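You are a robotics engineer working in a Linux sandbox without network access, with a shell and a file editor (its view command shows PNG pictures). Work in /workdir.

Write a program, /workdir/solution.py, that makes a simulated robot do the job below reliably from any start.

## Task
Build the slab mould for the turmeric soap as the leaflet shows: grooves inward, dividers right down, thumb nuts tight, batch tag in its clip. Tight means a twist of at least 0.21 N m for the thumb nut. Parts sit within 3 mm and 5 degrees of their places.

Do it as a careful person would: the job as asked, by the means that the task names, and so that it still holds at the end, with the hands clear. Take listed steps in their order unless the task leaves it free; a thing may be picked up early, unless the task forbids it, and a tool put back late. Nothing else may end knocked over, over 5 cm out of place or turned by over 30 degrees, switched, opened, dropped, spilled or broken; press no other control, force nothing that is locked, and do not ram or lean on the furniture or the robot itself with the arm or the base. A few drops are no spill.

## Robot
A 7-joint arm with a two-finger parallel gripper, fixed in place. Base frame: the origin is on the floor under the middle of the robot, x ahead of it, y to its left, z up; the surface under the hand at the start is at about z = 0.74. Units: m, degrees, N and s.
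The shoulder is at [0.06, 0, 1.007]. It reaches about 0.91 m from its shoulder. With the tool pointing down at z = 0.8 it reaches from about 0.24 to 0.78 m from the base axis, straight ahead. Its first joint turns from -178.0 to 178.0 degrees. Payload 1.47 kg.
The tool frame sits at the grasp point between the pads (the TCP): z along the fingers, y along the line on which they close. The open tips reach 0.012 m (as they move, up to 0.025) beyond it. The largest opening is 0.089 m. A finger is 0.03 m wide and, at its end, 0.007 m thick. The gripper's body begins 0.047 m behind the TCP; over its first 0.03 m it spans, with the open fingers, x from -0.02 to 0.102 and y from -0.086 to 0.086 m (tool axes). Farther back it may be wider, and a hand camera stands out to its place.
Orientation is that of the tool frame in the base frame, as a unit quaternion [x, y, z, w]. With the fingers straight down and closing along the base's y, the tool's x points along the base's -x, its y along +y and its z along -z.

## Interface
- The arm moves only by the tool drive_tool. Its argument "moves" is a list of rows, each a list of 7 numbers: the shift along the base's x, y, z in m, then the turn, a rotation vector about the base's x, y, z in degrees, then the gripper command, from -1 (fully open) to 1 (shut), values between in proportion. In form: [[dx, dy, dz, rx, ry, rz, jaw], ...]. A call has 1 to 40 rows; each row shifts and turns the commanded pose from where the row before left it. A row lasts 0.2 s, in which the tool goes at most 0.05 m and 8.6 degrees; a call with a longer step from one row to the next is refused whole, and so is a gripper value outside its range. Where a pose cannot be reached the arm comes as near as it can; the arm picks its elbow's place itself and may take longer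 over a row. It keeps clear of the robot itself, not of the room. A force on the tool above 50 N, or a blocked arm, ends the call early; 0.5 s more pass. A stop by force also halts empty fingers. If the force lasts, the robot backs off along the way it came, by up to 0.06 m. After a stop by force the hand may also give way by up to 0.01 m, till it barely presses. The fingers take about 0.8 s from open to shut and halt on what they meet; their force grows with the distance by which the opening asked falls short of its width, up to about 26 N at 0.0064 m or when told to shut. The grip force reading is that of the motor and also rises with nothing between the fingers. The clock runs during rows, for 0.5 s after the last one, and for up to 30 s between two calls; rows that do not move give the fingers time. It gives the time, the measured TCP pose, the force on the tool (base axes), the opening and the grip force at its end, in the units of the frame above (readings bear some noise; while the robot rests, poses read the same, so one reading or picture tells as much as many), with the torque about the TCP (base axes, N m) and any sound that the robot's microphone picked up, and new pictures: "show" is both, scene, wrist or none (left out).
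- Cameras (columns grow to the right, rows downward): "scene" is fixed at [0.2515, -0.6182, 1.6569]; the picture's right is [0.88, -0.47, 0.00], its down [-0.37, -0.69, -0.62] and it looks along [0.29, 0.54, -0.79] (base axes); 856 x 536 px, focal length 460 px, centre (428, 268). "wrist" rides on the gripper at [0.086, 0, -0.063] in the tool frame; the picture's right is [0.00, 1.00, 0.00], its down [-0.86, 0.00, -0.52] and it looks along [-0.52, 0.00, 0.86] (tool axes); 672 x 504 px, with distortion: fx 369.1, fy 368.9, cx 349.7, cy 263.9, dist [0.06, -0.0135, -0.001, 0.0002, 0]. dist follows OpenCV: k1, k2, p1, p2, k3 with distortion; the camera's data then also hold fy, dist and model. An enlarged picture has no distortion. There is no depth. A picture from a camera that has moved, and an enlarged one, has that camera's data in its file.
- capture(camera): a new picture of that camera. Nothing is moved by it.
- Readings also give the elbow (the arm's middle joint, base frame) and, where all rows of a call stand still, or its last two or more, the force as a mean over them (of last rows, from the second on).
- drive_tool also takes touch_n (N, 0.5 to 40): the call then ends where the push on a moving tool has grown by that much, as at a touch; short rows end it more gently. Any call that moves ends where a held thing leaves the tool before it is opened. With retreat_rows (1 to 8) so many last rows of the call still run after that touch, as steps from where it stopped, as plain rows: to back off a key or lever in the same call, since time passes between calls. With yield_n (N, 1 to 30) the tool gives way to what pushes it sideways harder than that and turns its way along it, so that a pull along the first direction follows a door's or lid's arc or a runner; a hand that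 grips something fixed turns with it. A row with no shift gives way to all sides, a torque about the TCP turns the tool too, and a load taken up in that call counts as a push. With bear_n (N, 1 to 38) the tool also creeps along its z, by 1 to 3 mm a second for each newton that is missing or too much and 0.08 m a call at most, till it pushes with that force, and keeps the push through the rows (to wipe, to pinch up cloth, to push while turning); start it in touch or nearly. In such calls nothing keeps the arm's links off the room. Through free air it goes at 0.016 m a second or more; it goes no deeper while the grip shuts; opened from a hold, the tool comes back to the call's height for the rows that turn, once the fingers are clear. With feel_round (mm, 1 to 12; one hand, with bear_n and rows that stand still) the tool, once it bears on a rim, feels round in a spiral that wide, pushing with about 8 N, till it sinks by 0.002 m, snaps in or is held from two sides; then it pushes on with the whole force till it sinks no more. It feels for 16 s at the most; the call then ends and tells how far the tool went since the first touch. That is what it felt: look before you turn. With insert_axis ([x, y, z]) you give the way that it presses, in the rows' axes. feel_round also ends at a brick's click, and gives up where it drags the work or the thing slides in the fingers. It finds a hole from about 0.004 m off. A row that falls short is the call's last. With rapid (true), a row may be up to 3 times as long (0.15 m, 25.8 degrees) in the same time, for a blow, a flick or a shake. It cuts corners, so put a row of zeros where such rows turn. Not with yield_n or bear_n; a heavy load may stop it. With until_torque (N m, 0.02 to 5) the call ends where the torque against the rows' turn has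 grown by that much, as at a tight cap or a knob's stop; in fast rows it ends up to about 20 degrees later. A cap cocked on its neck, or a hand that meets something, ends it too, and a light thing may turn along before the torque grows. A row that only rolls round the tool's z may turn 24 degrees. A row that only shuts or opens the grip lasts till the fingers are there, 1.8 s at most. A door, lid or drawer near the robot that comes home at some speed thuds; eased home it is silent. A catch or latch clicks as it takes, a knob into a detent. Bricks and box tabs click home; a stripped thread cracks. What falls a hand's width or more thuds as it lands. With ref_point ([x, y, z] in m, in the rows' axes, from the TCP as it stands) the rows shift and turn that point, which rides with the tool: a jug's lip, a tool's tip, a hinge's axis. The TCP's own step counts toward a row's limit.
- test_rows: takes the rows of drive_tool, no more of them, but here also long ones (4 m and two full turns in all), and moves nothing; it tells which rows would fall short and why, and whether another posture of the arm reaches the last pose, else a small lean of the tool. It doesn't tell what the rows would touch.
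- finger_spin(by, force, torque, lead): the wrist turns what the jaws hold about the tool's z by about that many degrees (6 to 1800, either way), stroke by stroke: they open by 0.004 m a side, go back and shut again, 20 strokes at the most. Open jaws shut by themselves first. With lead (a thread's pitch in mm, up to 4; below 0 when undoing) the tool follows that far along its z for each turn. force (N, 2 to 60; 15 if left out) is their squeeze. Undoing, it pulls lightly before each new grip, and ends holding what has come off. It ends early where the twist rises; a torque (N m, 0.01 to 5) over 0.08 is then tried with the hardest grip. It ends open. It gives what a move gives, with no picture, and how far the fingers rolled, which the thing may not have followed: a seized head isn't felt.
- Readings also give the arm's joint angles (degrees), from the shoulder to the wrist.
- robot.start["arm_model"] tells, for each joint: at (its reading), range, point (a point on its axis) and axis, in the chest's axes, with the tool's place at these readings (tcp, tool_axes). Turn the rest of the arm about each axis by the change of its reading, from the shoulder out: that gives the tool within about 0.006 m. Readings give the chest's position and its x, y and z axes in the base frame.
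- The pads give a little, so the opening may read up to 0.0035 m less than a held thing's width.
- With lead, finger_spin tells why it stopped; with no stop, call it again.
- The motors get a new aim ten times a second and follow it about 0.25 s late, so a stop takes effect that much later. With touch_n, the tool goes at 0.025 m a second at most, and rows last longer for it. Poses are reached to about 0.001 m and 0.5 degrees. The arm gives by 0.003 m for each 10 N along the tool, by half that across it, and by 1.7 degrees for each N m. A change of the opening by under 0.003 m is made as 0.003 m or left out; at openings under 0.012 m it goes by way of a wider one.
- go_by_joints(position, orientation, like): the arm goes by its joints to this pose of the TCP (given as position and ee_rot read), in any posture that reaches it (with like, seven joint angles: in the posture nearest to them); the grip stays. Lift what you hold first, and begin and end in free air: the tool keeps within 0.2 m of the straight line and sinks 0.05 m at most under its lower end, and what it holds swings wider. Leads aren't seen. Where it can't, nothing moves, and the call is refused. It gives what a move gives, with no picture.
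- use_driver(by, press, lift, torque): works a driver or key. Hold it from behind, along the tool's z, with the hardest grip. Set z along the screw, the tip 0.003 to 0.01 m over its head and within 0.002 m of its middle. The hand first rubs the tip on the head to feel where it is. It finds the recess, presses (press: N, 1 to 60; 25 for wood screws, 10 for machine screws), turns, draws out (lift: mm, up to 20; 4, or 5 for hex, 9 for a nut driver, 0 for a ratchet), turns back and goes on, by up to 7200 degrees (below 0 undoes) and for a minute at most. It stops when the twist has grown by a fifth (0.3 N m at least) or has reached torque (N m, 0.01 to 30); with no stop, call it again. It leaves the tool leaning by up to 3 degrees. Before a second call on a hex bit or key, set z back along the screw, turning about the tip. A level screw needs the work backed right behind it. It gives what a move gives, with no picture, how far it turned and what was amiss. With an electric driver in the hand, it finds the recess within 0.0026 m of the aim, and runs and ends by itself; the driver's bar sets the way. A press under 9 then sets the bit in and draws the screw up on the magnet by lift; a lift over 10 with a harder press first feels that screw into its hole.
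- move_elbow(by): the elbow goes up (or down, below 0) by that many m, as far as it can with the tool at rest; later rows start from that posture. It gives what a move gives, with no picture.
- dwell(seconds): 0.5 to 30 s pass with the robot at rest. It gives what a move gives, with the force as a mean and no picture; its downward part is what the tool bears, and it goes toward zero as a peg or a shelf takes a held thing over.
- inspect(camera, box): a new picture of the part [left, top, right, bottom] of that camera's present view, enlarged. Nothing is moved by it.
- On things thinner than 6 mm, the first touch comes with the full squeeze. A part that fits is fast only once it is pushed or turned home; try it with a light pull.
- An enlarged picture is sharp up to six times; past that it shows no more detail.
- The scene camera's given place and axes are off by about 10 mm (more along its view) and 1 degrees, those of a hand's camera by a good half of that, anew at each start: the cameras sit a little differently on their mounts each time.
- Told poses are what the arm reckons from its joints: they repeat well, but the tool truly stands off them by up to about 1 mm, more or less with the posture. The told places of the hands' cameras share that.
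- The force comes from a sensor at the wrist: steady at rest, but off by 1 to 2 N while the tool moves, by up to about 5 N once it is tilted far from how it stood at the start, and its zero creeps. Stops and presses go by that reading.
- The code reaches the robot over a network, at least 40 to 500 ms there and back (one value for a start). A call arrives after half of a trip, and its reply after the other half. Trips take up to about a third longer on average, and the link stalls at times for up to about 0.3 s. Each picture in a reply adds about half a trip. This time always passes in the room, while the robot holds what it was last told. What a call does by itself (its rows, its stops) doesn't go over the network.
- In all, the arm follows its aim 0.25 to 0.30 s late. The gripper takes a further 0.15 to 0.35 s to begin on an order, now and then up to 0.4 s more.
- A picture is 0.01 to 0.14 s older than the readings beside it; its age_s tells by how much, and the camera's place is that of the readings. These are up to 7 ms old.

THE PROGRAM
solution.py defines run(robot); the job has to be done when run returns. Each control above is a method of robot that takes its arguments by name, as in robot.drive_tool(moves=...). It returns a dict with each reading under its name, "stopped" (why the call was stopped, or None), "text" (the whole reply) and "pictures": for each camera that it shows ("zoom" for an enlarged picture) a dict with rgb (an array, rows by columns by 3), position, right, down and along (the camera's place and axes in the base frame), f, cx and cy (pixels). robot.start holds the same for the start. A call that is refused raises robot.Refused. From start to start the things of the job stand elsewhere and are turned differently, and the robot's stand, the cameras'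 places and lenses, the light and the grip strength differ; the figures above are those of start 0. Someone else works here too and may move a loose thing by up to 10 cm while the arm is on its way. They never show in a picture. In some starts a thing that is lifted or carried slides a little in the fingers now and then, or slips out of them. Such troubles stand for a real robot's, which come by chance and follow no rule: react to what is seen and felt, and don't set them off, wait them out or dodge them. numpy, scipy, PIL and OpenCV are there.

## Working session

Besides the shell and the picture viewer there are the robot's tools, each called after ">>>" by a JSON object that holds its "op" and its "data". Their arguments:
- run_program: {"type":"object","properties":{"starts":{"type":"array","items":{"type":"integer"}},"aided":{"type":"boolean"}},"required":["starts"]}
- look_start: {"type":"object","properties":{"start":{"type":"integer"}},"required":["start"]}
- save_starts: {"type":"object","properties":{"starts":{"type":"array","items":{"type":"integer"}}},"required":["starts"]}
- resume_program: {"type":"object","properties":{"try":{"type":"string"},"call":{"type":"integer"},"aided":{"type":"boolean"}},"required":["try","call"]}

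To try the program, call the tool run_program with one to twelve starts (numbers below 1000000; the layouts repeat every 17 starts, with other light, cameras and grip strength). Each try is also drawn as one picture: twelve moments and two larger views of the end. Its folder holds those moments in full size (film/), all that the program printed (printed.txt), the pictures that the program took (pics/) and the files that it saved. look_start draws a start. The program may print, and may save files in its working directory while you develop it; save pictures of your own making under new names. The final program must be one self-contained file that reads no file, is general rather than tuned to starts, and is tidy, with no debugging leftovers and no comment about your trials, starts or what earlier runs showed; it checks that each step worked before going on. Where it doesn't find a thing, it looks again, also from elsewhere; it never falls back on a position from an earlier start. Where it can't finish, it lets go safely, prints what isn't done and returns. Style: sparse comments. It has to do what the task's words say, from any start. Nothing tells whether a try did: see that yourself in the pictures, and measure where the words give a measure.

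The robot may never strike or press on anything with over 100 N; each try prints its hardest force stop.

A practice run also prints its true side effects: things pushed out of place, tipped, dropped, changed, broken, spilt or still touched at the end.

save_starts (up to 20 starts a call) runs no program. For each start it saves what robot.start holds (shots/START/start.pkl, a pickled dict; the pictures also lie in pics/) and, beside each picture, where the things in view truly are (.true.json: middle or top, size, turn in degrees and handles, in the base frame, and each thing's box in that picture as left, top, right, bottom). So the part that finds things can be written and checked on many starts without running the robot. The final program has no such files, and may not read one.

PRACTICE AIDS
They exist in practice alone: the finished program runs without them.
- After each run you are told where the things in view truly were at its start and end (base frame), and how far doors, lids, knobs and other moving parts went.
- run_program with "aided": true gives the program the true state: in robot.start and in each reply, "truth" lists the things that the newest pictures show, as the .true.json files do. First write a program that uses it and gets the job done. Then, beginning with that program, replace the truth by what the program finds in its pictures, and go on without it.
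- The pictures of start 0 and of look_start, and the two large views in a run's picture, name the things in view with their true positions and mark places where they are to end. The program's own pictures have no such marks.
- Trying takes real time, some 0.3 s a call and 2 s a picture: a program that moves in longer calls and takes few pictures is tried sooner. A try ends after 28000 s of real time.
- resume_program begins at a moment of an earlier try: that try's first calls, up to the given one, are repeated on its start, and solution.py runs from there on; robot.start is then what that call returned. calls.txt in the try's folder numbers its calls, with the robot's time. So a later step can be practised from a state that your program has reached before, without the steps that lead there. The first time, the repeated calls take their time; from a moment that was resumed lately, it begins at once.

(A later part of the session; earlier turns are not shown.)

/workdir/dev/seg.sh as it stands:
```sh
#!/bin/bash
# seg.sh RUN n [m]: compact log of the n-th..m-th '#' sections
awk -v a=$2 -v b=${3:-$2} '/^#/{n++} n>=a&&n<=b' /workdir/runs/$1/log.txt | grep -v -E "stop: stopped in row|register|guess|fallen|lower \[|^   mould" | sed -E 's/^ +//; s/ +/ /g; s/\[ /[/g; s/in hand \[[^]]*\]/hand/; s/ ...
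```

```bash
cd /workdir && cat dev/t22.py; cat dev/shw.py; cat src/d_edges.py
```

```text
"""offline test of locate and the in-hand fits against the truth, from priors that are off"""
from lib import *
import collections
class A: pass
class R: start=pickle.load(open('/workdir/shots/0/start.pkl','rb'))
res=collections.defaultdict(list); rng=np.random.default_rng(1)
for run in sys.argv[1:]:
    S=shots(run)
    for i,s in enumerate(S):
        if s['name'] not in ('locate','pick','hover') or not s['truth']: continue
        v=shot_view(s); ps=shot_parts(s); job=Job(R); job.mould=[p for p in ps if p.place is not None or p.kind in('base','clip')]; job.loose=[p for p in ps if p not in job.mould]
        job.arm=A(); job.arm.T=s['T']; job.look=lambda: v
        if s['name']=='locate':
            part=min(job.loose,key=lambda p:norm(p.p-apply(s['T'],0.03*EZ))+0*p.p[2]) 
            part=min(job.loose,key=lambda p:norm(np.cross(p.p-s['T'][:3,3],s['T'][:3,2])))
        else: part=Part(s['held'][0],s['T']@inv(s['held'][1]))
        tp=[p for p in truth_parts(s['truth']) if p.kind==part.kind]
        if not tp or part.kind=='thumb nut': continue
        t=min(tp,key=lambda p:norm(p.p-part.p))
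        e0=(inv(part.T)@t.T)[:3,3]
        if norm(e0[1:])>0.003 or part.T[2,2]<0.99 or t.tilt>2 or abs(e0[0])>0.02: continue
        T0=part.T@pose([e0[0]*(abs(e0[0])>0.0025),0,0])
        for off in ((0,-3,3) if s['name']=='locate' else (0,-2,2) if s['name']=='pick' else (0,-6,6)):
            part.T=T0@pose([off*MM,0,0]); part.support=0.85
            try:
                if s['name']=='locate': job.locate(part); T=part.T; sup=0
                else:
                    job.held=part; job.grip=Grip(inv(part.T)@s['T'],0.004,0)
                    if s['name']=='pick': tr=job.fit_held(v,[None],2); T=tr.T; sup=tr.support
                    else: job.measure_hold(v,0.7 if off==0 else 3.7); T=part.T; sup=0
                e=(inv(T)@t.T)[:3,3]*1e3
            except Surprise: e=np.array([99,0,0.])
            res[part.kind,s['name'],abs(off)].append((*e,run[4:],i))
for k in sorted(res):
    E=np.array([r[:3] for r in res[k]],float); a=np.abs(E)
    bad=[(r[3],r[4],round(r[0],1)) for r in res[k] if abs(r[0])>2.2]
    print('%-14s %-7s %d n=%3d'%(*k,len(E)),'x med %.1f p90 %.1f'%(np.median(a[:,0]),np.percentile(a[:,0],90)),'z p90 %.1f max %.1f'%(np.percentile(a[:,2],90),a[:,2].max()),'bad',len(bad),bad[:2])
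import sys; sys.path.insert(0,'/workdir/dev')
from lib import *
ims=[]
for a in sys.argv[1:]:
    run,i=a.split(':'); o=i.endswith('o'); i=int(i.rstrip('o'))
    s=shots(run)[i]; v=shot_view(s); ps=shot_parts(s)
    if s['held']: ps.append(Part(s['held'][0],s['T']@inv(s['held'][1])))
    im=overlay(v,ps) if o else s['rgb'].copy(); cv2.putText(im,a+' '+s['name'],(5,15),0,.5,(255,0,255)); ims.append(im)
save('/tmp/m.png',tile(ims,2 if len(ims)<5 else 3))


# ---------------------------------------------------------------- fitting shapes to pictures

CAMERA = pose([0.087, 0, -0.0627], np.array([[0, 1, 0], [-0.8561, 0, -0.5168], [-0.5168, 0, 0.8561]]).T)


class Lens:
    """What all pictures share: the camera's true seat, its blur and the colour of the light."""

    def __init__(self):
        self.seat = np.eye(4)
        self.blur = 0.0
        self.cast = np.zeros(3)

    def sharpen(self, rgb):
        loss = np.exp(-0.5 * (2 * np.pi * self.blur * np.fft.fftfreq(32)) ** 2)
        kernel = np.fft.fftshift(np.fft.ifft(loss / (loss ** 2 + 0.01)).real)[11:22]
        return cv2.sepFilter2D(rgb, -1, kernel / kernel.sum(), kernel / kernel.sum())


class View:
    def __init__(self, picture, tool, opening, lens):
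        self.rgb = lens.sharpen(np.ascontiguousarray(picture["rgb"], np.uint8))
        axes = np.array([picture["right"], picture["down"], picture["along"]]).T
        self.told = pose(picture["position"], Rotation.from_matrix(axes).as_matrix())
        self.f = picture["f"]
        self.centre = np.array([picture["cx"], picture["cy"]]) - 0.5
        self.size = np.array(self.rgb.shape[1::-1])
        self.tool, self.opening, self.lens = tool, opening, lens
        self.masks, self.covers = None, {}

    @property
    def camera(self):
        return self.told @ self.lens.seat

    def project(self, P):
        d = apply(inv(self.camera), P)
        return d[..., :2] / np.maximum(d[..., 2:], 1e-3) * self.f + self.centre

    def rays(self, uv):
        return np.concatenate([(uv - self.centre) / self.f, np.ones_like(uv[..., :1])], -1) @ self.camera[:3, :3].T

    def sample(self, uv):
        flat = uv.astype(np.float32).reshape(-1, *uv.shape[-2:])
        colours = cv2.remap(self.rgb.astype(np.float32), flat, None, cv2.INTER_LINEAR, borderMode=cv2.BORDER_REPLICATE)
        return colours.reshape(*uv.shape[:-1], 3)

    def behind(self, P, T, boxes, margin=0.0):
        """Which of the points the boxes at T hide."""
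        back = inv(T)
        eye = apply(back, self.camera[:3, 3])
        d = apply(back, P) - eye
        t = (boxes + [[-margin], [margin]] - eye) / np.where(np.abs(d) < 1e-9, 1e-9, d)[:, None, None]
        near, far = np.minimum(t[:, :, 0], t[:, :, 1]).max(2), np.maximum(t[:, :, 0], t[:, :, 1]).min(2)
        return ((near < far) & (near < 1) & (far > 0)).any(1)

    def covered(self, T, boxes, margin):
        """The pixels in which the boxes at T show."""
        key = T.tobytes(), boxes.tobytes()
        if key not in self.covers:
            width, height = self.size // 3
            uv = np.stack(np.meshgrid(np.arange(width), np.arange(height)), -1).reshape(-1, 2) * 3.0 + 1
            hit = self.behind(self.camera[:3, 3] + 2 * self.rays(uv), T, boxes, margin)
            self.covers[key] = hit.reshape(height, width).astype(np.uint8) * 255
        return cv2.resize(self.covers[key], tuple(self.size.tolist())) > 75

    def sees(self, P, others=()):
        uv = self.project(P)
        seen = ((uv > 4) & (uv < self.size - 5)).all(1)
        seen[seen] = ~self.behind(P[seen], self.tool, gripper_boxes(self.opening), 0.0008)
        for other in others:
            seen[seen] = ~self.behind(P[seen], other.T, other.shape.hull, -0.0003)
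        return seen


class Trace:
    """The edges of a part that one view shows, with the picture's contrast across them."""

    def __init__(self, part, view, others, reach, frame=None):
        frame = part.T if frame is None else frame
        R, camera = part.T[:3, :3], view.camera
        P = apply(part.T, part.shape.edges[:, 0])
        along, a, b = (part.shape.edges[:, k] @ R.T for k in (1, 2, 3))
        ray = unit(camera[:3, 3] - P)
        facing = np.stack([(a * ray).sum(1), (b * ray).sum(1)])
        keep = (facing.max(0) > 0.1) & (np.abs((along * ray).sum(1)) < 0.97)
        lifted = P + 0.0002 * (a + b)
        if part.kind != "fingers":
            keep[keep] = view.sees(lifted[keep], [other for other in others if other is not part])
        keep[keep] = ~view.behind(lifted[keep], part.T, part.shape.boxes)
        self.n = int(keep.sum())
        if not self.n:
            return
        P, along, a, b, facing = P[keep], along[keep], a[keep], b[keep], facing[:, keep]
        flank = unit(np.cross(along, ray[keep]))
        flank *= np.sign((flank * (a + b)).sum(1, keepdims=True) + 1e-9)
        flank[facing.min(0) > 0] = unit(a + b)[facing.min(0) > 0]
        P = P + part.shape.rounding * (flank - a - b)
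        self.local = part.shape.edges[keep]
        self.uv = view.project(P)
        slope = np.stack([view.project(P + 1e-5 * e) - self.uv for e in np.eye(3)], -1) / 1e-5
        tangent = unit(np.einsum("nij,nj->ni", slope, along))
        self.normal = tangent[:, ::-1] * [1, -1]
        outward = np.where((facing[0] > facing[1])[:, None], b, a)
        self.normal *= np.where(np.einsum("ni,nij,nj->n", self.normal, slope, outward) < 0, -1, 1)[:, None]
        g = np.einsum("ni,nij->nj", self.normal, slope)
        self.by_part = np.hstack([g @ frame[:3, :3], np.cross(P - frame[:3, 3], g) @ frame[:3, :3]])
        self.by_seat = -np.hstack([g @ camera[:3, :3], np.cross(P - camera[:3, 3], g) @ camera[:3, :3]])
        self.steps = np.arange(-reach - 1, reach + 1.1, 0.5)
        across = self.uv[:, None] + self.steps[:, None] * self.normal[:, None]
        self.colours = view.sample(np.array([across + s * tangent[:, None] for s in (-1.5, 0, 1.5)])).mean(0)
        change = self.colours[:, 3:] - self.colours[:, :-3]
        self.steps = self.steps[3:] - 0.75
        self.contrast = norm(change, axis=2)
        relative = self.contrast / (norm(self.colours[:, 3:] + self.colours[:, :-3], axis=2) / 2 + 40)
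        self.score = relative ** 2 / (relative ** 2 + 0.07 ** 2)
        self.peaks = np.zeros(self.score.shape, bool)
        self.peaks[:, 1:-1] = (self.contrast[:, 1:-1] >= self.contrast[:, :-2]) & (self.contrast[:, 1:-1] > self.contrast[:, 2:])

    def nearest(self, window):
        """Offset in pixels of the best edge near each point, and how clear it is."""
        rows = np.arange(self.n)
        worth = self.peaks * self.score * np.exp(-0.5 * (self.steps / window) ** 2)
        k = np.clip(worth.argmax(1), 1, len(self.steps) - 2)
        before, at, after = (self.contrast[rows, k + i] for i in (-1, 0, 1))
        offset = self.steps[k] + 0.25 * (after - before) / np.maximum(2 * at - before - after, 1e-6)
        return offset, self.score[rows, k] * self.peaks[rows, k]

    def votes(self, moves):
        """How well the edges are borne out after each of the small moves; those that hardly move have no say."""
        ridge = cv2.GaussianBlur((self.peaks * self.score).astype(np.float32), (9, 1), 1.8) * 4.5
        k = np.rint((moves @ self.by_part.T - self.steps[0]) * 2).astype(int)
        inside = (k >= 0) & (k < len(self.steps)) & (np.ptp(k, axis=0) > 0.15 * np.ptp(k))
        return (ridge[np.arange(self.n), np.clip(k, 0, len(self.steps) - 1)] * inside).sum(1)


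def traces(group, views, others, reach):
    found = (Trace(part, view, others, reach, group[0].T) for part in group for view in views)
    return [trace for trace in found if trace.n]


def nudge(group, step):
    """Moves parts as one, by a step in the first one's frame."""
    motion = group[0].T @ twist(step) @ inv(group[0].T)
    for part in group:
        part.T = motion @ part.T


def search(group, views, others, spans):
    """Moves parts to the best place on a grid; spans maps one or two of the six freedoms to a range."""
    found = traces(group, views, others, 1)
    if not found:
        return
    lever = np.percentile(np.abs(np.vstack([trace.by_part for trace in found])), 98, axis=0)
    reach = min(70, 3 + int(sum(lever[k] * span for k, span in spans.items())))
    step, most = (0.4, 200) if len(spans) == 1 else (1.2, 30)
    axes = [np.linspace(-span, span, 2 * int(min(most, lever[k] * span / step + 1)) + 1) for k, span in spans.items()]
    moves = np.zeros((np.prod([len(axis) for axis in axes]), 6))
    moves[:, list(spans)] = np.stack(np.meshgrid(*axes), -1).reshape(-1, len(axes))
    votes = sum(trace.votes(moves) for trace in traces(group, views, others, reach))
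    far = sum((moves[:, k] / span) ** 2 for k, span in spans.items())
    nudge(group, moves[np.argmax(votes - far)])


def solve(J, offset, clear, total, window):
    """One robust step of least squares, in units of the doubt; total is the way already gone. Also how well each point fits."""
    step = np.zeros(len(total))
    for scale in np.array([1.0, 0.7, 0.5, 0.5]) * window + 0.3:
        weight = clear / (1 + ((offset - J @ step) / scale) ** 2) ** 2
        step = np.linalg.solve(J.T * weight @ J + np.eye(len(total)), J.T * weight @ offset - total)
    total += step
    return step, np.minimum(1, clear / 0.3) * np.exp(-0.5 * (offset - J @ step) ** 2)


def refine(group, views, others, spread, windows=(2.5, 1.5, 1.0, 1.0)):
    """Fits parts, as one, to their edges; spread is the doubt in the six freedoms, in mm and degrees.

    Returns the share of the visible edge points that are borne out, and their number.
    """
    doubt, total = np.array(spread) * [MM, MM, MM, DEG, DEG, DEG], np.zeros(6)
    for window in windows:
        found = traces(group, views, others, int(2 * window + 1))
        if not found:
            return 0.0, 0
        J = np.vstack([trace.by_part for trace in found]) * doubt
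        step, fit = solve(J, *np.hstack([trace.nearest(window) for trace in found]), total, window)
        nudge(group, step * doubt)
    return fit.mean(), len(fit)


def calibrate(lens, base, loose, views, windows):
    """Fits the camera's seat together with the base, the loose parts and the fingertips. Returns the support."""
    parts = [base] + loose
    spreads = [[10, 10, 10, 1.2, 1.2, 1.2], [5, 5, 3, 0.1, 0.1, 2]] + [[2, 2, 2, 2, 2, 2]] * len(loose)
    doubt = (np.array(spreads) * [MM, MM, MM, DEG, DEG, DEG]).ravel()
    total = np.zeros(len(doubt))
    for window in windows:
        rows, offsets = [], []
        for view in views:
            tips = [Part("fingers", view.tool, fingertips(view.opening))] * (window < 5)
            for k, part in enumerate(parts + tips, 1):
                for trace in traces([part], [view], parts, int(2 * window + 1)):
                    J = np.zeros((trace.n, len(parts) + 2, 6))
                    J[:, 0], J[:, k] = trace.by_seat, trace.by_part
                    rows.append(J[:, :-1].reshape(trace.n, -1) * doubt)
                    offsets.append(trace.nearest(window))
        if not rows:
            return 0.0
        step, fit = solve(np.vstack(rows), *np.hstack(offsets), total, window)
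        seat, *steps = (step * doubt).reshape(-1, 6)
        lens.seat = lens.seat @ twist(seat)
        for part, step in zip(parts, steps):
            nudge([part], step)
    return fit.mean()


def blur_of(part, views):
    """The blur of the pictures in pixels, from how steep a part's edges are in them."""
    shares = []
    for trace in traces([part], views, [], 6):
        rows, k = np.arange(trace.n), np.clip(trace.contrast.argmax(1), 8, len(trace.steps) - 9)
        shares += list(trace.contrast[rows, k] / (norm(trace.colours[rows, k + 10] - trace.colours[rows, k - 7], axis=1) + 1e-6))
    return np.interp(np.median(shares), [0.5, 0.65, 0.8, 0.95], [1.05, 0.8, 0.55, 0.0])
```

```bash
cd /workdir/dev && cat lib.py | head -80; python shw.py 033_start173:54o 033_start173:55o 033_start173:56o 033_start173:84o 033_start173:85o 033_start173:86o
```

```text
import sys, pickle, glob
sys.path.insert(0,'/workdir')
import numpy as np, cv2
VERB=[0]
def load(*names):
    g={'log':lambda *a: VERB[0] and print(*a),'mm':lambda T: g['untwist'](T)*[1e3,1e3,1e3,57.3,57.3,57.3]}
    fs=sorted(glob.glob('/workdir/src/*.py'))
    exec(compile(''.join(open(f).read() for f in fs),'allsrc','exec'),g)
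    return g
globals().update(load())
np.set_printoptions(precision=2,suppress=True,linewidth=170)
def save(name,im): cv2.imwrite(name,np.ascontiguousarray(im[...,::-1]))
def tile(ims,nc):
    h=max(i.shape[0] for i in ims); w=max(i.shape[1] for i in ims)
    W=np.zeros((h*((len(ims)+nc-1)//nc),w*nc,3),np.uint8)
    for k,i in enumerate(ims): W[h*(k//nc):h*(k//nc)+i.shape[0],w*(k%nc):w*(k%nc)+i.shape[1]]=i
    return W
KIND={'long mould wall':'long wall','short mould wall':'short wall','mould base':'base'}
def truth_parts(tr):
    out=[]
    for t in tr:
        k=KIND.get(t['name'],t['name'])
        if k not in SHAPES: continue
        c=np.array(t['centre'],float); yaw=t['yaw']*DEG
        if k=='base': c[2]=0.76
        if k=='clamp bar': yaw+=np.pi/2
        p=Part(k,pose(c,rot(EZ,yaw))); p.tilt=t.get('tilt',0); p.true=p.T.copy(); out.append(p)
    return out
def load_run(path):
    S=pickle.load(open(path+'/shots.pkl','rb')); lens=Lens()
    V={s['name']:View(s,s['T'],s['w'],lens) for s in S}
    parts=[]
    for s in S:
        for p in truth_parts(s['truth'] or []):
            if not any(q.kind==p.kind and np.linalg.norm(q.p-p.p)<0.005 for q in parts): parts.append(p)
    return V,parts,lens
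def overlay(view,parts,others=None,scale=1,gain=1):
    im=cv2.resize(np.clip(view.rgb*gain,0,255).astype(np.uint8),None,fx=scale,fy=scale,interpolation=cv2.INTER_CUBIC)
    for p in parts:
        t=Trace(p,view,parts if others is None else others,3)
        if not t.n: continue
        o,c=t.nearest(1.0)
        for uv,oo,cc in zip(t.uv,o,c):
            q=(uv+.5)*scale-.5
            cv2.circle(im,(int(round(q[0])),int(round(q[1]))),1 if scale>1 else 0,(0,255,0) if cc>.3 and abs(oo)<1 else (255,0,0),-1)
    return im
def mm(T): return untwist(T)*[1e3,1e3,1e3,57.3,57.3,57.3]
def shot_view(s):
    lens=Lens(); lens.seat=s['seat']; return View(s,s['T'],s['w'],lens)
def shot_parts(s):
    out=[]
    for k,T,pl in s['parts']:
        p=Part(k,T.copy()); p.place=pl; out.append(p)
    return out
def shots(run):
    f=open('/workdir/runs/'+run+'/shots.pkl','rb'); out=[]
    while True:
        try: o=pickle.load(f)
        except Exception: return out
        if np.ndim(o['rgb'])<3: o['rgb']=cv2.imdecode(o['rgb'],1)
        out.append(o)
```

View /tmp/m.png

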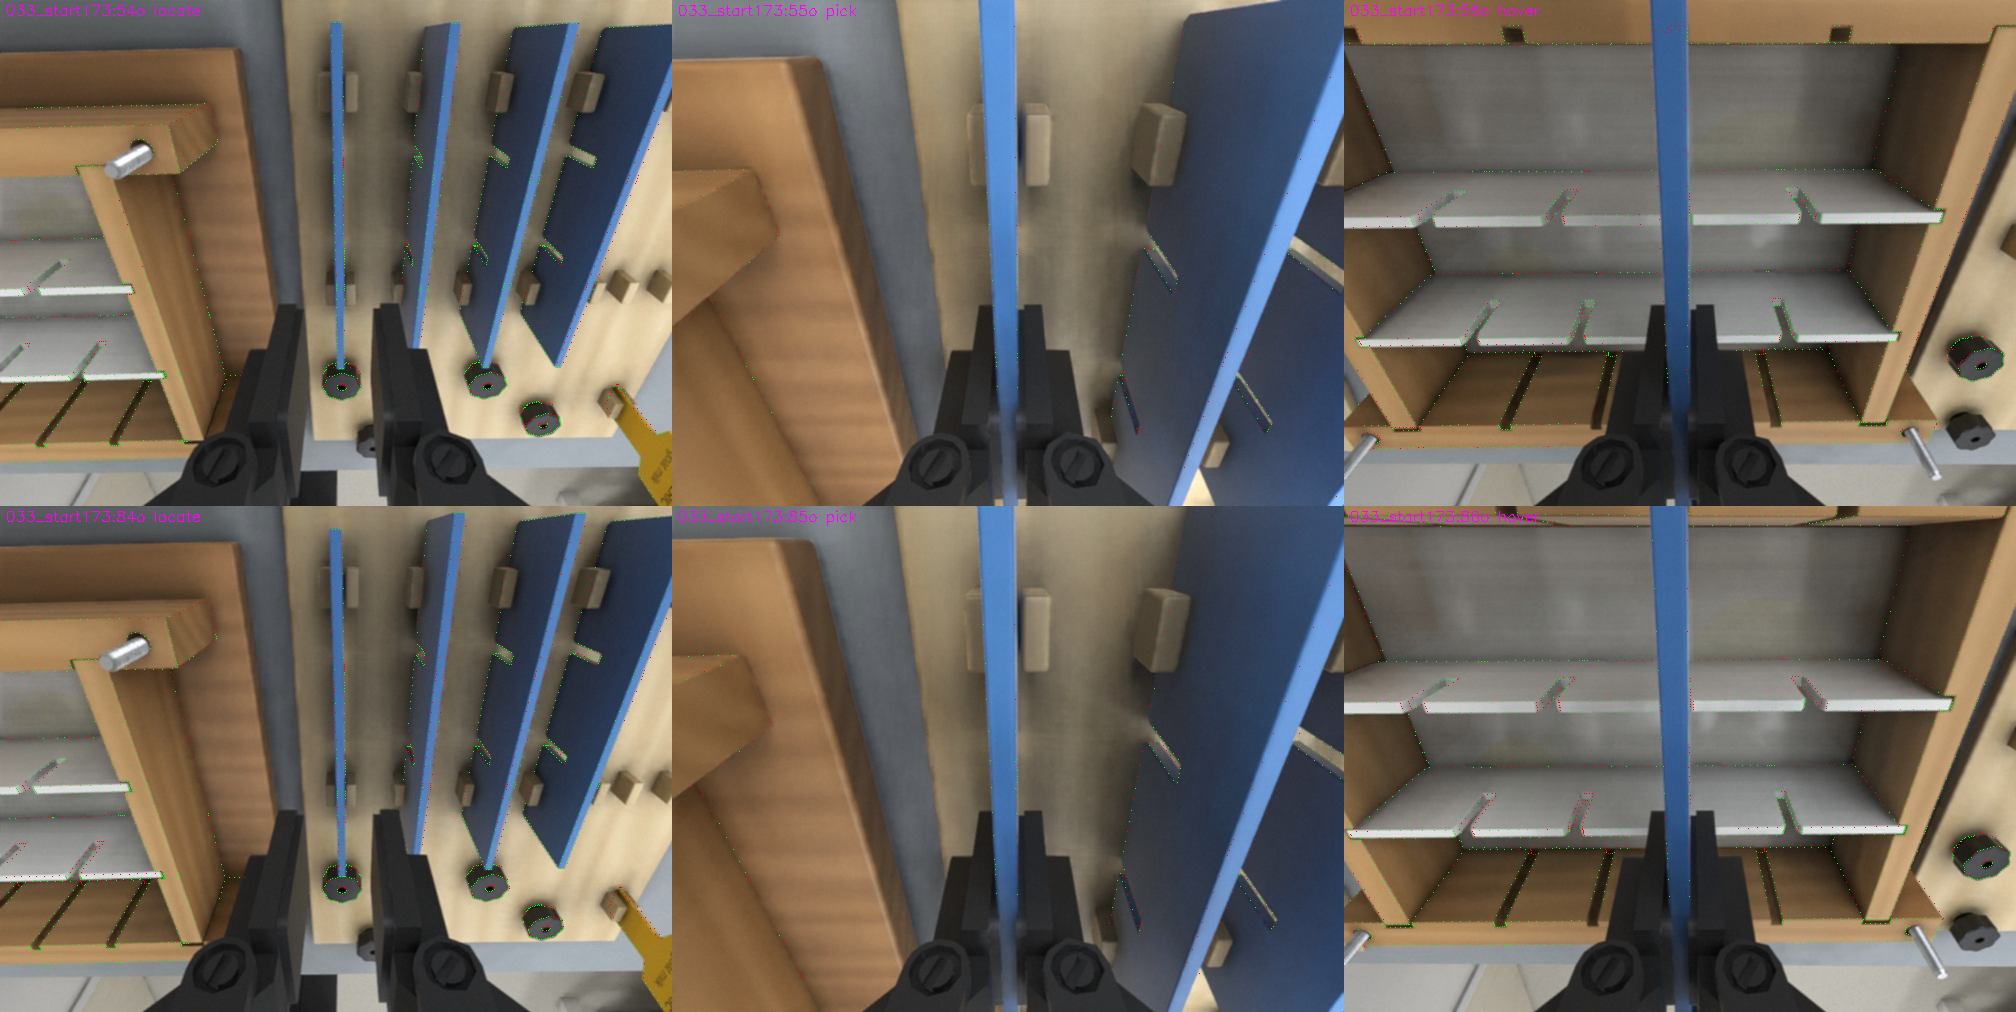

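```bash
cd /workdir/dev && python t22.py 033_start17{0,1,2,3,4,5,6,7,8,9}; for s in 0 1 2 3 4 5 6 7 8 9; do echo -n "17$s: "; awk '/^#/{k=$2" "$3} /pick/{p=1;next} p&&/in hand/{if(k=="cross divider"||k=="long divider"){sub(/.*\] [0-9.]+ \[ */,""); printf "%s:%s ", substr(k,1,1), $1}; p=0}' ../runs/033_start17$s/log.txt; echo; done
```

```text
batch tag      hover   0 n= 16 x med 0.3 p90 1.0 z p90 1.3 max 1.5 bad 0 []
batch tag      hover   6 n= 32 x med 0.4 p90 6.1 z p90 2.9 max 13.9 bad 7 [('start172', 147, np.float64(4.7)), ('start172', 147, np.float64(-3.7))]
batch tag      locate  0 n= 11 x med 0.3 p90 0.7 z p90 0.8 max 1.2 bad 0 []
batch tag      locate  3 n= 22 x med 0.3 p90 0.7 z p90 0.8 max 1.2 bad 0 []
batch tag      pick    0 n= 10 x med 0.5 p90 1.0 z p90 0.8 max 1.2 bad 0 []
batch tag      pick    2 n= 20 x med 0.5 p90 1.0 z p90 0.8 max 1.2 bad 0 []
clamp bar      hover   0 n= 20 x med 0.3 p90 0.9 z p90 1.0 max 1.3 bad 0 []
clamp bar      hover   6 n= 40 x med 7.2 p90 8.5 z p90 1.0 max 2.4 bad 35 [('start170', 80, np.float64(4.3)), ('start170', 86, np.float64(6.1))]
clamp bar      locate  0 n= 18 x med 0.4 p90 1.4 z p90 0.8 max 1.0 bad 0 []
clamp bar      locate  3 n= 36 x med 0.5 p90 1.5 z p90 0.9 max 1.2 bad 0 []
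clamp bar      pick    0 n= 20 x med 0.4 p90 1.1 z p90 0.6 max 1.0 bad 1 [('start173', 128, np.float64(-4.0))]
clamp bar      pick    2 n= 40 x med 0.4 p90 1.4 z p90 0.7 max 1.0 bad 2 [('start173', 128, np.float64(-6.0)), ('start179', 89, np.float64(-2.3))]
cross divider  hover   0 n= 40 x med 0.2 p90 1.0 z p90 2.0 max 4.7 bad 0 []
cross divider  hover   6 n= 80 x med 1.0 p90 7.9 z p90 2.3 max 5.1 bad 26 [('start170', 56, np.float64(-12.9)), ('start170', 62, np.float64(-6.1))]
cross divider  locate  0 n= 41 x med 0.2 p90 0.7 z p90 1.1 max 2.0 bad 1 [('start175', 74, np.float64(-3.1))]
cross divider  locate  3 n= 82 x med 0.2 p90 1.0 z p90 1.1 max 2.0 bad 2 [('start175', 60, np.float64(-2.7)), ('start175', 74, np.float64(-3.1))]
cross divider  pick    0 n= 41 x med 0.4 p90 1.2 z p90 1.1 max 1.8 bad 4 [('start173', 55, np.float64(3.8)), ('start173', 85, np.float64(-3.5))]
cross divider  pick    2 n= 82 x med 0.4 p90 1.4 z p90 1.1 max 1.8 bad 2 [('start173', 85, np.float64(3.2)), ('start173', 85, np.float64(2.5))]
long divider   hover   0 n= 18 x med 0.3 p90 1.0 z p90 0.8 max 1.1 bad 1 [('start175', 50, np.float64(-3.1))]
long divider   hover   6 n= 36 x med 0.3 p90 1.7 z p90 1.5 max 4.8 bad 0 []
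long divider   locate  0 n= 20 x med 0.4 p90 0.9 z p90 0.6 max 1.1 bad 0 []
long divider   locate  3 n= 40 x med 0.4 p90 0.9 z p90 0.6 max 1.1 bad 0 []
long divider   pick    0 n= 20 x med 0.3 p90 1.0 z p90 0.6 max 1.1 bad 0 []
long divider   pick    2 n= 40 x med 0.3 p90 1.0 z p90 0.6 max 1.1 bad 0 []
long wall      hover   0 n= 22 x med 0.2 p90 0.7 z p90 0.9 max 1.4 bad 0 []
long wall      hover   6 n= 44 x med 0.2 p90 0.8 z p90 0.9 max 1.5 bad 0 []
long wall      locate  0 n= 18 x med 0.3 p90 1.2 z p90 0.8 max 1.2 bad 0 []
long wall      locate  3 n= 36 x med 0.3 p90 1.3 z p90 0.9 max 1.2 bad 0 []
long wall      pick    0 n= 16 x med 0.3 p90 1.0 z p90 0.8 max 1.1 bad 0 []
long wall      pick    2 n= 32 x med 0.3 p90 1.1 z p90 0.9 max 1.1 bad 0 []
short wall     hover   0 n= 18 x med 0.3 p90 0.7 z p90 1.0 max 1.6 bad 0 []
short wall     hover   6 n= 36 x med 0.3 p90 3.3 z p90 1.1 max 1.7 bad 4 [('start172', 32, np.float64(-5.1)), ('start172', 38, np.float64(5.2))]
short wall     locate  0 n= 20 x med 0.3 p90 0.6 z p90 1.3 max 1.5 bad 0 []
short wall     locate  3 n= 40 x med 0.3 p90 0.6 z p90 1.3 max 1.5 bad 0 []
short wall     pick    0 n= 20 x med 0.3 p90 0.6 z p90 1.0 max 1.5 bad 0 []
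short wall     pick    2 n= 40 x med 0.3 p90 0.6 z p90 1.0 max 1.5 bad 1 [('start174', 42, np.float64(-5.7))]
170: l:0.3 l:-0.3 c:0.3 c:0.1 c:-0.1 c:-0.1 
171: l:-0. l:0. c:-0.1 c:0.2 c:-0.2 c:-0.3 c:0.4 
172: l:-0. l:0.1 c:0.4 c:0. c:0.4 c:-0.1 
173: l:0.2 l:0.5 c:4.1 c:-4. c:3.8 c:4. c:0. 
174: l:0.2 l:-0.2 c:0.1 c:-0.2 c:0.2 c:-0.4 
175: l:-0.1 l:-0. c:0.4 c:2.1 c:2.5 c:0.1 
176: l:-0.2 l:0.1 c:-0.1 c:-0.1 c:-0. c:-0. 
177: l:-0.2 l:-0.4 c:0.3 c:0.2 c:0.1 c:0.3 
178: l:0.3 l:0.1 c:0.4 c:0.3 c:-0.3 c:0.1 
179: l:0.3 l:0.2 c:0. c:0.5 c:0. c:0.3 
```

```bash
cd /workdir && for s in 172 175 179; do echo == $s; n=$(grep -n "^#" runs/033_start$s/log.txt | awk '/cross div/{print NR}' | tr '\n' ' '); a=$(echo $n | cut -d' ' -f1); b=$(echo $n | awk '{print $NF}'); dev/seg.sh 033_start$s $a $b | cut -c1-900; done
```

```text
== 172

# cross divider [227.9 35.4 12.7] [0 0.1 100 ] cost 0.00 G [0 0 13.8] z [0 0 -100] 464s |<54> |locate 0.86 98 [0.6 0.1 0 0 0 0 ] |gripped 4.0 short 0.0 |<55> |hand 0.88 [0.4 0.1 0.2 0 -0.2 0 ] |<56> |hand 0.95 [1. -0.2 -5.7 0 -2.6 0 ] |<57> |hand 0.95 [0.2 -0.1 0 0 0 0 ] |load 5.1 0.01 |load 0.7 -0.09 |<58> |hand 0.95 [-0.4 0 0 0 0 0 ] |left 43.8 |peck -0.2 0.03 [-1.5 0.8 19. ] |left 3.2 |<59> |hand 0.96 [-0.4 -0.1 1.6 0 -2.5 0 ] |left 8.8 |left 4.1 |<60> |hand 0.86 [-0.1 0 0 0 0 0 ] |left 4.6 |left 4.2 |<61> |hand 0.93 [-1.4 -0.1 -4. 0 -2.5 0 ] |left 3.9 |left -0.3 |<63> |check 0.96 241 [0.6 0.7 0.1 0.2 0.1 0 ]
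# cross divider [268.8 34.7 12.7] [0.1 0.1 100 ] cost 0.00 G [0 0 13.8] z [0 0 -100] 543s |<64> |locate 0.93 98 [0.2 0.1 0.1 0 0 0.1] |gripped 4.0 short 0.0 |<65> |hand 0.91 [0 0 -0.2 0 -0.1 0.1] |<66> |hand 0.85 [0.6 -0.3 -14.6 0 -2.6 -0.1] |<67> |hand 0.83 [0.1 0 0 0 0 0 ] |load 5.7 0.45 |load 5.8 0.43 |load 5.8 0.42 |load 5.6 0.44
BACK OUT |<68> |hand 0.90 [-1.8 0 3.9 0 3.9 -0.1] |<69> |hand 0.92 [0.2 -0.2 0 0 0 0 ] |load 4.4 0.34 |load 5.3 0.37 |load 5.5 0.40 |load 5.7 0.42
BACK OUT |<70> |hand 0.85 [1.4 -0.1 2.6 0 4.6 -0.2] |<71> |hand 0.84 [-0.4 -0.3 -0.1 0 0 -0.1] |load 5.5 0.36 |load 6.0 0.39 |load 5.5 0.36 |load 5.9 0.41
BACK OUT |<72> |hand 0.69 [-1.2 0.1 2.2 0 3.9 -0.2] |hand 0.90 [-1.1 0.4 -5.9 0 11.3 0.1] |<73> |hand 0.87 [0.4 0.2 0.1 0 -0.1 0.3] |load 0.1 -0.00 |<74> |hand 0.90 [-0.2 0.2 0 0 -0.1 0 ] |left 44.0 |peck -0.1 0.01 [0.1 0.3 18.9] |left 1.8 |<75> |hand 0.89 [0 -0.1 0.1 0 0 0.1] |left 2.4 |left 1.9 |<76> |hand 0.90 [-0.2 0 0 0 0 0 ] |left 2.3 |left 1.9 |<77> |hand 0.93 [0 0 0.3 0 -1.5 -0.1] |left 4.6 |left 2.4 |<78> |hand 0.89 [0 0.1 0.1 0 0 0.1] |left 2.8 |left 2.6 |<80> |check 0.98 200 [0.6 0.8 0.1 0.1 0.1 0.3]
# cross divider [309.9 33.9 12.8] [0.3 0.1 100 ] cost 0.00 G [0 0 13.8] z [0 0 -100] 729s |<81> |locate 0.84 98 [0.5 -0.2 0 0 0 -0.1] |gripped 4.0 short 0.0 |<82> |hand 0.93 [0.4 0 -0.2 0 -0.3 0 ] |<83> |hand 0.91 [0.1 0.1 0.1 0 0 0 ] |load 0.0 -0.01 |<84> |hand 0.90 [-0.4 0 0.1 0 0 0 ] |left 44.0 |peck -0.1 -0.01 [0.2 0.1 18.8] |left -0.4 |<86> |check 0.97 196 [0.3 0.1 0 0 0.1 0.2]
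# cross divider [350.9 33.1 12.9] [0.1 -0.1 100 ] cost 0.00 G [0 0 13.8] z [0 0 -100] 782s |<87> |locate 0.88 98 [0.3 0.1 0.1 0 0 -0.1] |gripped 4.0 short 0.0 |<88> |hand 0.84 [-0.1 0.1 -0.2 0 -0.1 0.1] |<89> |hand 0.86 [-0.5 -0.1 -0.2 0 -0.1 -0.1] |load -0.0 -0.01 |<90> |hand 0.88 [0.1 -0.3 -0.1 0 0 0 ] |left 43.9 |peck -0.1 -0.02 [0.2 0.2 18.6] |left 4.7 |<91> |hand 0.94 [-0.2 0 -0.1 0 -0.1 0 ] |left 4.8 |left 4.6 |<92> |hand 0.93 [0 0 -0.2 0 -0.1 0 ] |left 4.8 |left 4.2 |<93> |hand 0.95 [0 -0.1 -0.1 0 -0.1 0 ] |left 4.5 |left 4.1 |<94> |hand 0.96 [0.2 0.1 -0.1 0 0 0 ] |left 4.5 |left 4.1 |<96> |check 0.97 243 [0.1 -0.2 0.3 -0.2 0.1 0 ]
== 175

# cross divider [236.4 100 14.2] [0.1 0.1 100 ] cost 0.52 G [-1.4 0 16. ] z [17.4 0 -98.5] 449s |<54> |locate 0.95 84 [0.5 0.3 0 0 0 -0.1] |gripped 4.0 short 0.0 |<55> |hand 0.97 [0.4 -0.2 0 0 0 0.2] |<56> |hand 0.91 [-0.1 0.2 -0.1 0 -0.1 -0.1] |load 0.0 0.09 |<57> |hand 0.95 [0 0.1 -0.6 0 -0.6 0.1] |left 44.2 |peck 0.3 0.04 [0.2 0.2 19.2] |left 1.4 |<59> |check 0.96 244 [1.3 0.1 0.5 0.2 0.2 0 ]
# cross divider [277.2 101.6 14.2] [0.1 0.3 100 ] cost 0.52 G [-1.4 0 16. ] z [17.4 0 -98.5] 502s |<60> |locate 0.93 84 [2.3 0.1 0 0 0 -0.1] |gripped 4.0 short 0.0 |<61> |hand 0.92 [2.1 0.1 -0.1 0 0 0.1] |<62> |hand 0.96 [1.2 -0.1 -2.1 0 -0.5 0 ] |load 4.3 0.18 |load 7.7 0.25 |load 0.5 -0.15 |load 0.6 -0.14
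BACK OUT |<63> |hand 0.94 [0.3 0.2 0.1 0 0.1 0 ] |load 3.4 0.27 |load 6.4 0.51 |load 5.9 0.42 |load 6.6 0.49
BACK OUT |<64> |hand 0.87 [1.8 0.1 0.1 0 0 -0.1] |load -0.1 0.00 |<65> |hand 0.85 [0 -0.2 0 0 0 0 ] |left 44.3 |peck 0.4 0.09 [0.1 0 40.5] |peck 0.0 -0.03 [-0.2 0.8 40.5] |peck 0.8 0.10 [0.2 -0.3 40.3] |<66> |hand 0.91 [-0.1 0.1 2.1 0 3.2 0.1] |peck -0.8 -0.00 [0.8 0.9 44.2] |peck 0.7 0.20 [-0.4 -0.1 43.3] |peck 0.6 0.08 [1.6 -0.2 44.1] |peck 0.7 0.11 [0.2 1.3 43.6] |<67> |hand 0.85 [-0.2 -0.4 0.1 0 0 -0.1] |peck 0.5 0.15 [-0.4 -0.9 44.1] |peck 1.4 0.09 [2.3 0.6 44.6] |peck 0.2 0.06 [-1.2 0.9 43.5] |peck 0.8 0.16 [1.4 -0.8 43.8] |<68> |hand 0.72 [0.3 0.3 -3.9 0 -1.3 0 ] |hand 0.87 [-0.6 0.4 -2.5 0 4.5 0 ] |peck 0.4 0.10 [1.2 1.4 33.9] |peck -1.0 0.06 [-1.8 -1.1 33.4] |peck -0.4 0.06 [2. -0.3 33.9]
BACK OUT |<69> |hand 0.73 [-3.7 0.1 0 0 0 0 ] |hand 0.92 [0.7 0 0.9 0 11.8 0.1] |<70> |hand 0.93 [0.1 -0.1 -0.9 0 -0.2 0 ] |load -0.2 -0.01 |<71> |hand 0.93 [0.2 -0.1 0.1 0 0 0 ] |left 44.3 |peck 0.0 -0.03 [-0.3 0.4 18.7] |left 0.9 |<73> |check 0.98 196 [0.4 0.2 0.1 0.1 0.2 0.3]
# cross divider [318.3 102.9 14.6] [0.2 -0.4 100 ] cost 0.00 G [0 0 13.8] z [0 0 -100] 703s |<74> |locate 0.90 84 [3.3 0.1 0 0 0 0 ] |gripped 4.0 short 0.0 |<75> |hand 0.91 [2.5 0 -0.3 0 -0.1 0.1] |<76> |hand 0.88 [0 -0.2 -0.2 0 -0.1 0 ] |load -0.1 0.06 |<77> |hand 0.92 [0.1 0.2 -0.1 0 0 0.1] |left 44.4 |peck -0.1 0.00 [0.4 -0.1 18.5] |left 2.0 |<78> |hand 0.99 [0.1 0.3 -0.1 0 0 -0.1] |left 2.0 |<80> |check 0.98 187 [1. 0.2 -0.1 0.1 0.2 0.2]
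# cross divider [359.2 104.4 14.7] [0.1 -0.8 100 ] cost 0.00 G [0 0 13.8] z [0 0 -100] 753s |<81> |locate 0.92 84 [0.9 -0.2 0 0 0 0 ] |gripped 4.0 short 0.0 |<82> |hand 0.89 [0.1 -0.2 -0.3 0 -0.1 0 ] |<83> |hand 0.92 [0 0 -0.2 0 -0.1 0 ] |load 0.3 0.04 |<84> |hand 0.95 [0 0 0 0 0 0.1] |left 44.1 |peck 0.0 0.01 [0.4 0.2 18.3] |left 1.6 |<85> |hand 0.97 [0.1 0.2 -0.1 0 -0.1 0 ] |left 1.7 |<87> |check 0.98 246 [0.9 0 0.1 0 0.1 0.4]
== 179

# cross divider [353.2 75.2 12.3] [0.1 -0.1 100 ] cost 0.52 G [-1.4 0 16. ] z [17.4 0 -98.5] 486s |<54> |locate 0.96 84 [-0.2 0.2 0.1 0 0 0.1] |gripped 4.1 short 0.0 |<55> |hand 0.96 [0 -0.1 0 0 0 0 ] |<56> |hand 0.96 [0.1 0.2 0 0 0 -0.1] |load 0.3 -0.00 |<57> |hand 0.96 [0 0.1 0 0 0 0 ] |left 44.4 |peck 0.2 -0.01 [-0.1 -0.2 19. ] |left 0.7 |<59> |check 0.97 242 [1.2 -0.4 0.1 0.1 0 0.3]
# cross divider [230.2 76. 12.5] [0.1 0.2 100 ] cost 0.00 G [0 0 13.8] z [0 0 -100] 544s |<60> |locate 0.94 84 [0.2 0.2 0 0 0 0 ] |gripped 4.1 short 0.0 |<61> |hand 0.97 [0.5 0.2 0.1 0 0.1 0 ] |<62> |hand 0.95 [-0.1 0 -0.1 0 -0.1 0 ] |load 4.3 0.19 |load 0.4 -0.03 |<63> |hand 0.91 [-0.1 0 0 0 0 0 ] |left 41.1 |peck 0.2 -0.05 [0.2 0.2 18.8] |left 0.4 |<65> |check 0.98 198 [1.5 0 0.2 0 0.3 0 ]
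# cross divider [271.2 75.8 12.4] [0.2 0.1 100 ] cost 0.00 G [0 0 13.8] z [0 0 -100] 607s |<66> |locate 0.94 84 [-0.1 0.3 0.1 0 0 -0.1] |gripped 4.1 short 0.0 |<67> |hand 0.97 [0 0 0.1 0 0 0 ] |<68> |hand 0.95 [-0.1 0 0 0 -0.1 0 ] |load 1.4 0.04 |<69> |hand 0.95 [0.3 0.1 0 0 0 -0.1] |left 43.7 |peck -0.1 0.01 [-0.2 -0.2 18.9] |left 0.2 |<71> |check 0.96 192 [1.4 -0.7 0.2 0 0.3 0.1]
# cross divider [312.3 75.6 12.2] [0.2 0 100 ] cost 0.00 G [0 0 13.8] z [0 0 -100] 664s |<72> |locate 0.94 98 [-0.2 0.3 0.1 0 0 0 ] |gripped 4.1 short 0.0 |<73> |hand 0.97 [0.3 0 0 0 0 0.1] |<74> |hand 0.97 [-0.3 -0.2 1.9 0 -2.2 -0.1] |load 4.0 0.21 |load 4.3 0.17 |load 4.0 0.15 |load 4.3 0.19
BACK OUT |<75> |hand 0.84 [-0.1 -0.1 5.4 0 -1.1 -0.2] |hand 0.94 [4.1 -0.1 2.1 0 3.9 0 ] |<76> |hand 0.96 [0 0.2 0 0 0 0 ] |load 3.5 0.28 |load 3.4 0.27 |load 3.8 0.30 |load 3.5 0.29
BACK OUT |<77> |hand 0.70 [-2.9 0.1 3.8 0 0.1 0 ] |hand 0.90 [-1.1 0 -2.5 0 11.6 -0.1] |<78> |hand 0.92 [-0.2 0.1 0.1 0 -0.2 0.1] |load 3.1 0.09 |load 1.2 -0.07 |<79> |hand 0.93 [0 -0.1 0.3 0 0.1 0 ] |left 41.4 |peck -0.2 -0.04 [-0.5 0.7 19.5] |left -0.3 |<81> |check 0.96 243 [1.4 -0.3 0.3 -0.1 0.1 0 ]
```

```bash
cd /workdir && for s in 172 174 177 178; do echo == $s; a=$(grep -n "^#" runs/033_start$s/log.txt | awk '/batch tag/{print NR}' | head -1); dev/seg.sh 033_start$s $a 99 | cut -c1-1000; done; cat dev/sum.py
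```

```text
== 172

# batch tag [438.2 -133.5 28.4] [-0.3 -0.2 100 ] cost 0.00 G [0 0 37.8] z [0 0 -100] 2031s |<145> |locate 0.92 65 [-0.1 0.3 0 0 0 0.2] |gripped 2.8 short 0.0 |<146> |hand 0.85 [0.8 0 0 0 0 0 ] |<147> |hand 0.89 [-0.4 0.2 -4.4 0 -0.5 0 ] |load 3.8 -0.19 |load 1.1 -0.30 |load 0.8 -0.26 |load 4.3 -0.20
BACK OUT |<148> |hand 0.90 [-0.9 0 0 0 0 0 ] |load -0.3 -0.09 |<149> |hand 0.93 [0.2 0.2 0 0 -0.1 0 ] |left 7.9 |left -0.1 |<152> |check 0.48 169 [1.1 -0.2 -1.8 -0.1 0.2 0 ] |recheck 0.92 [-0.5 -4.5 0 6.7 0.1 0 ] |NOT IN PLACE
# batch tag [0 -115.2 40.8] [-0.3 11.5 99.3] cost 0.00 G [0 0 37.8] z [0 0 -100] 2121s |<153> |locate 0.94 55 [0.1 -0.3 0 0 0 0.2] |gripped 3.2 short 0.0 |<154> |hand 0.95 [-0.2 0.1 -0.1 0 -0.1 0 ] |<155> |hand 0.85 [0 0 -18.3 0 -0.7 0 ] |<156> |hand 0.83 [-0.1 -0.2 0 0 0 0 ] |hand 0.87 [-0.6 -0.2 -0.1 0 -0.2 0 ] |load -0.1 -0.20 |load -0.2 -0.06 |<157> |hand 0.94 [-0.1 -0.1 0 0 0 0 ] |left 4.7 |left 1.9 |<158> |hand 0.91 [0.1 0.1 0 0 0 0 ] |left 1.9 |<161> |check 0.91 169 [-0.5 -0.3 0.1 -0.4 0.1 0 ] |<162> |DONE 2191s cpu 116s mem 205MB
== 174

# batch tag [434.2 -77.2 27.7] [-0.1 -1. 100 ] cost 0.00 G [0 0 37.8] z [0 0 -100] 1760s |<121> |locate 0.86 64 [0.2 -1.1 0 0 0 -0.4] |gripped 2.9 short 0.0 |<122> |hand 0.92 [0.2 0 0 0 -0.1 0 ] |<123> |hand 0.87 [-0.2 -0.1 0 0 0 0 ] |load -0.3 -0.14 |load 0.0 -0.15 |load -0.0 -0.12 |load 7.0 -0.17
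BACK OUT |<124> |hand 0.88 [-0.1 -0.1 0.1 0 0.2 0 ] |load 0.2 0.21 |load 0.0 0.02 |<125> |hand 0.93 [-0.1 0.1 0 0 0 0 ] |left 4.7 |left 0.3 |<128> |check 0.59 169 [0.8 0.6 -1.5 -0.1 0.2 0 ] |recheck 0.94 [-0.3 3.3 0.2 -4.3 -0.2 -0.1] |NOT IN PLACE
# batch tag [-0.6 -113.4 40.3] [0.4 -7.5 99.7] cost 0.00 G [0 0 37.8] z [0 0 -100] 1852s |<129> |locate 0.93 55 [-0.3 -0.2 0 0 0 0.1] |gripped 2.9 short 0.0 |<130> |hand 0.91 [-0.4 0.1 0.1 0 0.1 0 ] |<131> |hand 0.82 [-0.2 -0.1 0 0 0.1 0 ] |load 0.2 0.05 |<132> |hand 0.90 [0 0.1 0 0 0 0 ] |left 7.6 |left 0.3 |<135> |check 0.94 171 [-0.3 0.8 0.3 0.1 -0.1 0 ] |<136> |DONE 1910s cpu 85s mem 207MB
== 177

# batch tag [441.7 -103. 29.2] [-0.2 -1. 100 ] cost 0.00 G [0 0 37.8] z [0 0 -100] 1654s |<111> |locate 0.91 65 [0.3 -0.5 0 0 0 0.2] |gripped 2.7 short 0.0 |<112> |hand 0.90 [0.1 -0.1 0.1 0 0.1 0.1] |DROPPED [444.1 148.4 943.7]
SURPRISE the part slipped out |<122> |survey bt88 10 seat [0 -3.2 -7.8 0.2 -0.2 -0.5] cpu 78s mem 207MB |<125> |examined 0.90 [-0.3 -0.9 -0.3 -0.4 0.1 0 ] [14.6 98.6 -7.5]
# rearrange batch tag [(array([197.7, -147. , -11.8]), array([14.6, 98.6, -7.5]))] |shelves 6 |transfer cost 1.07 [0 21.2 25.7 76.6 76.6 -64.3] open 64 1 |<126> |locate 0.95 79 [0.3 0 0.3 0 0 0 ] |gripped 0.0 short 1.8
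SURPRISE the fingers missed the batch tag |<136> |survey bt87 10 seat [0 -3.2 -7.8 0.2 -0.2 -0.5] cpu 92s mem 210MB |<139> |examined 0.87 [-0.3 -0.1 -0.5 -0.2 -0.1 -0.3] [-5.4 98.5 -16.3]
# rearrange batch tag [(array([208.4, -151.2, -10.1]), array([-5.4, 98.5, -16.3]))] |shelves 6 |transfer cost 1.07 [0 21.2 25.7 76.6 76.6 -64.3] open 64 1 |<140> |locate 0.93 86 [0.3 0 0.3 0 0 0 ] |gripped 50.0 short 2.5 |<141> |hand 0.91 [-0.3 0 -0.3 0 0 -0.1] |<144> |examined 0.93 [0.7 1.2 0.2 0.3 -0.1 0.1] [0 100 -0.4]
# batch tag [130 20.5 63.9] [0 100 -0.4] cost 0.92 G [0 0 47.8] z [0 0 -100] 1895s |<145> |locate 0.93 104 [0.3 0 -0.3 0 -0.2 0 ] |gripped 2.7 short 0.0 |<146> |hand 0.95 [0.8 -0.2 0.4 0 -1.6 0 ] |<147> |hand 0.87 [0 0.4 0.1 0 0.1 -0.1] |load 2.8 -0.14 |load 0.6 -0.27 |load 0.5 -0.29 |load 2.5 -0.11
BACK OUT |<148> |hand 0.83 [-0.8 -0.2 0 0 0 0 ] |load -0.1 0.03 |<149> |hand 0.89 [0.2 0.2 0.2 0 0 0 ] |left 7.6 |left -0.6 |<152> |check 0.94 170 [0.3 -0.5 0.1 0.7 -0.1 0 ] |<153> |DONE 1996s cpu 96s mem 210MB
== 178

# batch tag [443.9 -121.9 27.1] [-0.2 -1.3 100 ] cost 0.00 G [0 0 37.8] z [0 0 -100] 1654s |<117> |locate 0.85 65 [-0.2 -0.7 0 0 0 0.5] |gripped 2.6 short 0.0 |<118> |hand 0.88 [0.1 0 0.2 0 0.2 0 ] |<119> |hand 0.85 [0.2 0.1 0.1 0 0.1 0 ] |load -0.0 -0.02 |<120> |hand 0.92 [-0.3 0 0 0 0.1 0 ] |left 7.6 |left 0.2 |<123> |check 0.66 167 [-0.1 -0.6 -0.1 0.1 0 0 ] |recheck 0.94 [-0.1 4.5 0 -6.6 -0.1 -0.1] |NOT IN PLACE
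# batch tag [-0.4 -115.4 40.2] [0.2 -11.5 99.3] cost 0.00 G [0 0 37.8] z [0 0 -100] 1708s |<124> |locate 0.92 55 [-0.2 0 0 0 -0.1 0.5] |gripped 2.6 short 0.0 |<125> |hand 0.89 [0 0.3 0.1 0 0 -0.1] |<126> |hand 0.85 [-0.1 -0.1 0 0 0.1 0 ] |load 0.1 0.01 |<127> |hand 0.93 [0 0.1 0.1 0 0 0 ] |left 8.1 |left 0.2 |<130> |check 0.92 169 [-0.4 -0.2 0.3 0.2 0 -0.1] |<131> |DONE 1766s cpu 69s mem 199MB
"""one line per run: outcome, troubles, true end errors"""
from lib import *
import re, os
def true_errors(tr):
    ps=truth_parts(tr); b=[p for p in ps if p.kind=='base']
    if not b: return 'no base'
    b=b[0]; out=[]
    if b.T[:2,1]@b.T[:2,3]<0: b.T=b.T@HALF_TURN
    worst=0; bad=[]
    for kind in PLACES:
        for pl in PLACES[kind]:
            c=[inv(b.T@pl)@p.T for p in ps if p.kind==kind]
            if not c or kind=='thumb nut': continue
            T=min(c,key=lambda T:norm(T[:3,3])); e=norm(T[:3,3])*1e3
            if e>2.5: bad.append('%s %s'%(kind,np.round(T[:3,3]*1e3)))
            else: worst=max(worst,e)
    return 'worst %.1f'%worst+(' BAD %d %s'%(len(bad),bad[:2]) if bad else '')
for d in sorted(sum((glob.glob('runs/'+a+'*') for a in sys.argv[1:]),[]),key=lambda d:(d[:8],int(d.split('start')[1]))):
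    if not os.path.exists(d+'/log.txt'): print(d,'no log'); continue
    L=open(d+'/log.txt').read(); ls=L.strip().split('\n')
    ev=[]; cur=''
    for l in ls:
        if l.startswith('# '):
            w=l.split(); cur=w[1][0]+w[2][0]
            if w[1] in('rearrange','adopted'): ev.append(w[1][:5]+':'+w[2][0]+w[3][0])
        for key,tag in (('BACK OUT','back'),('CANNOT','cannot'),('NOT IN PLACE','notin'),('travel short','short'),('DROPPED','DROP'),('refused','refused'),('recheck','recheck'),('felt','felt')):
            if key in l: ev.append(cur+':'+tag)
        if l.startswith('SURPRISE') and 'slipped' not in l: ev.append('['+l[9:]+']')
    ev2=[]
    for e in ev:
        if ev2 and ev2[-1][0]==e: ev2[-1][1]+=1
        else: ev2.append([e,1])
    sup=[float(x) for x in re.findall(r'  check (\S+)',L)]
    err=''
    if os.path.exists(d+'/shots.pkl'):
        S=shots(d[5:])
        if S and S[-1]['truth']: err=true_errors(S[-1]['truth'])
    s=int(d.split('start')[1])
    print(d[5:],'L%d'%(s%17),ls[-1][:70],'|',err,'| minchk %.2f |'%min(sup+[1]),' '.join(e+('x%d'%n if n>1 else '') for e,n in ev2)[:420])
```

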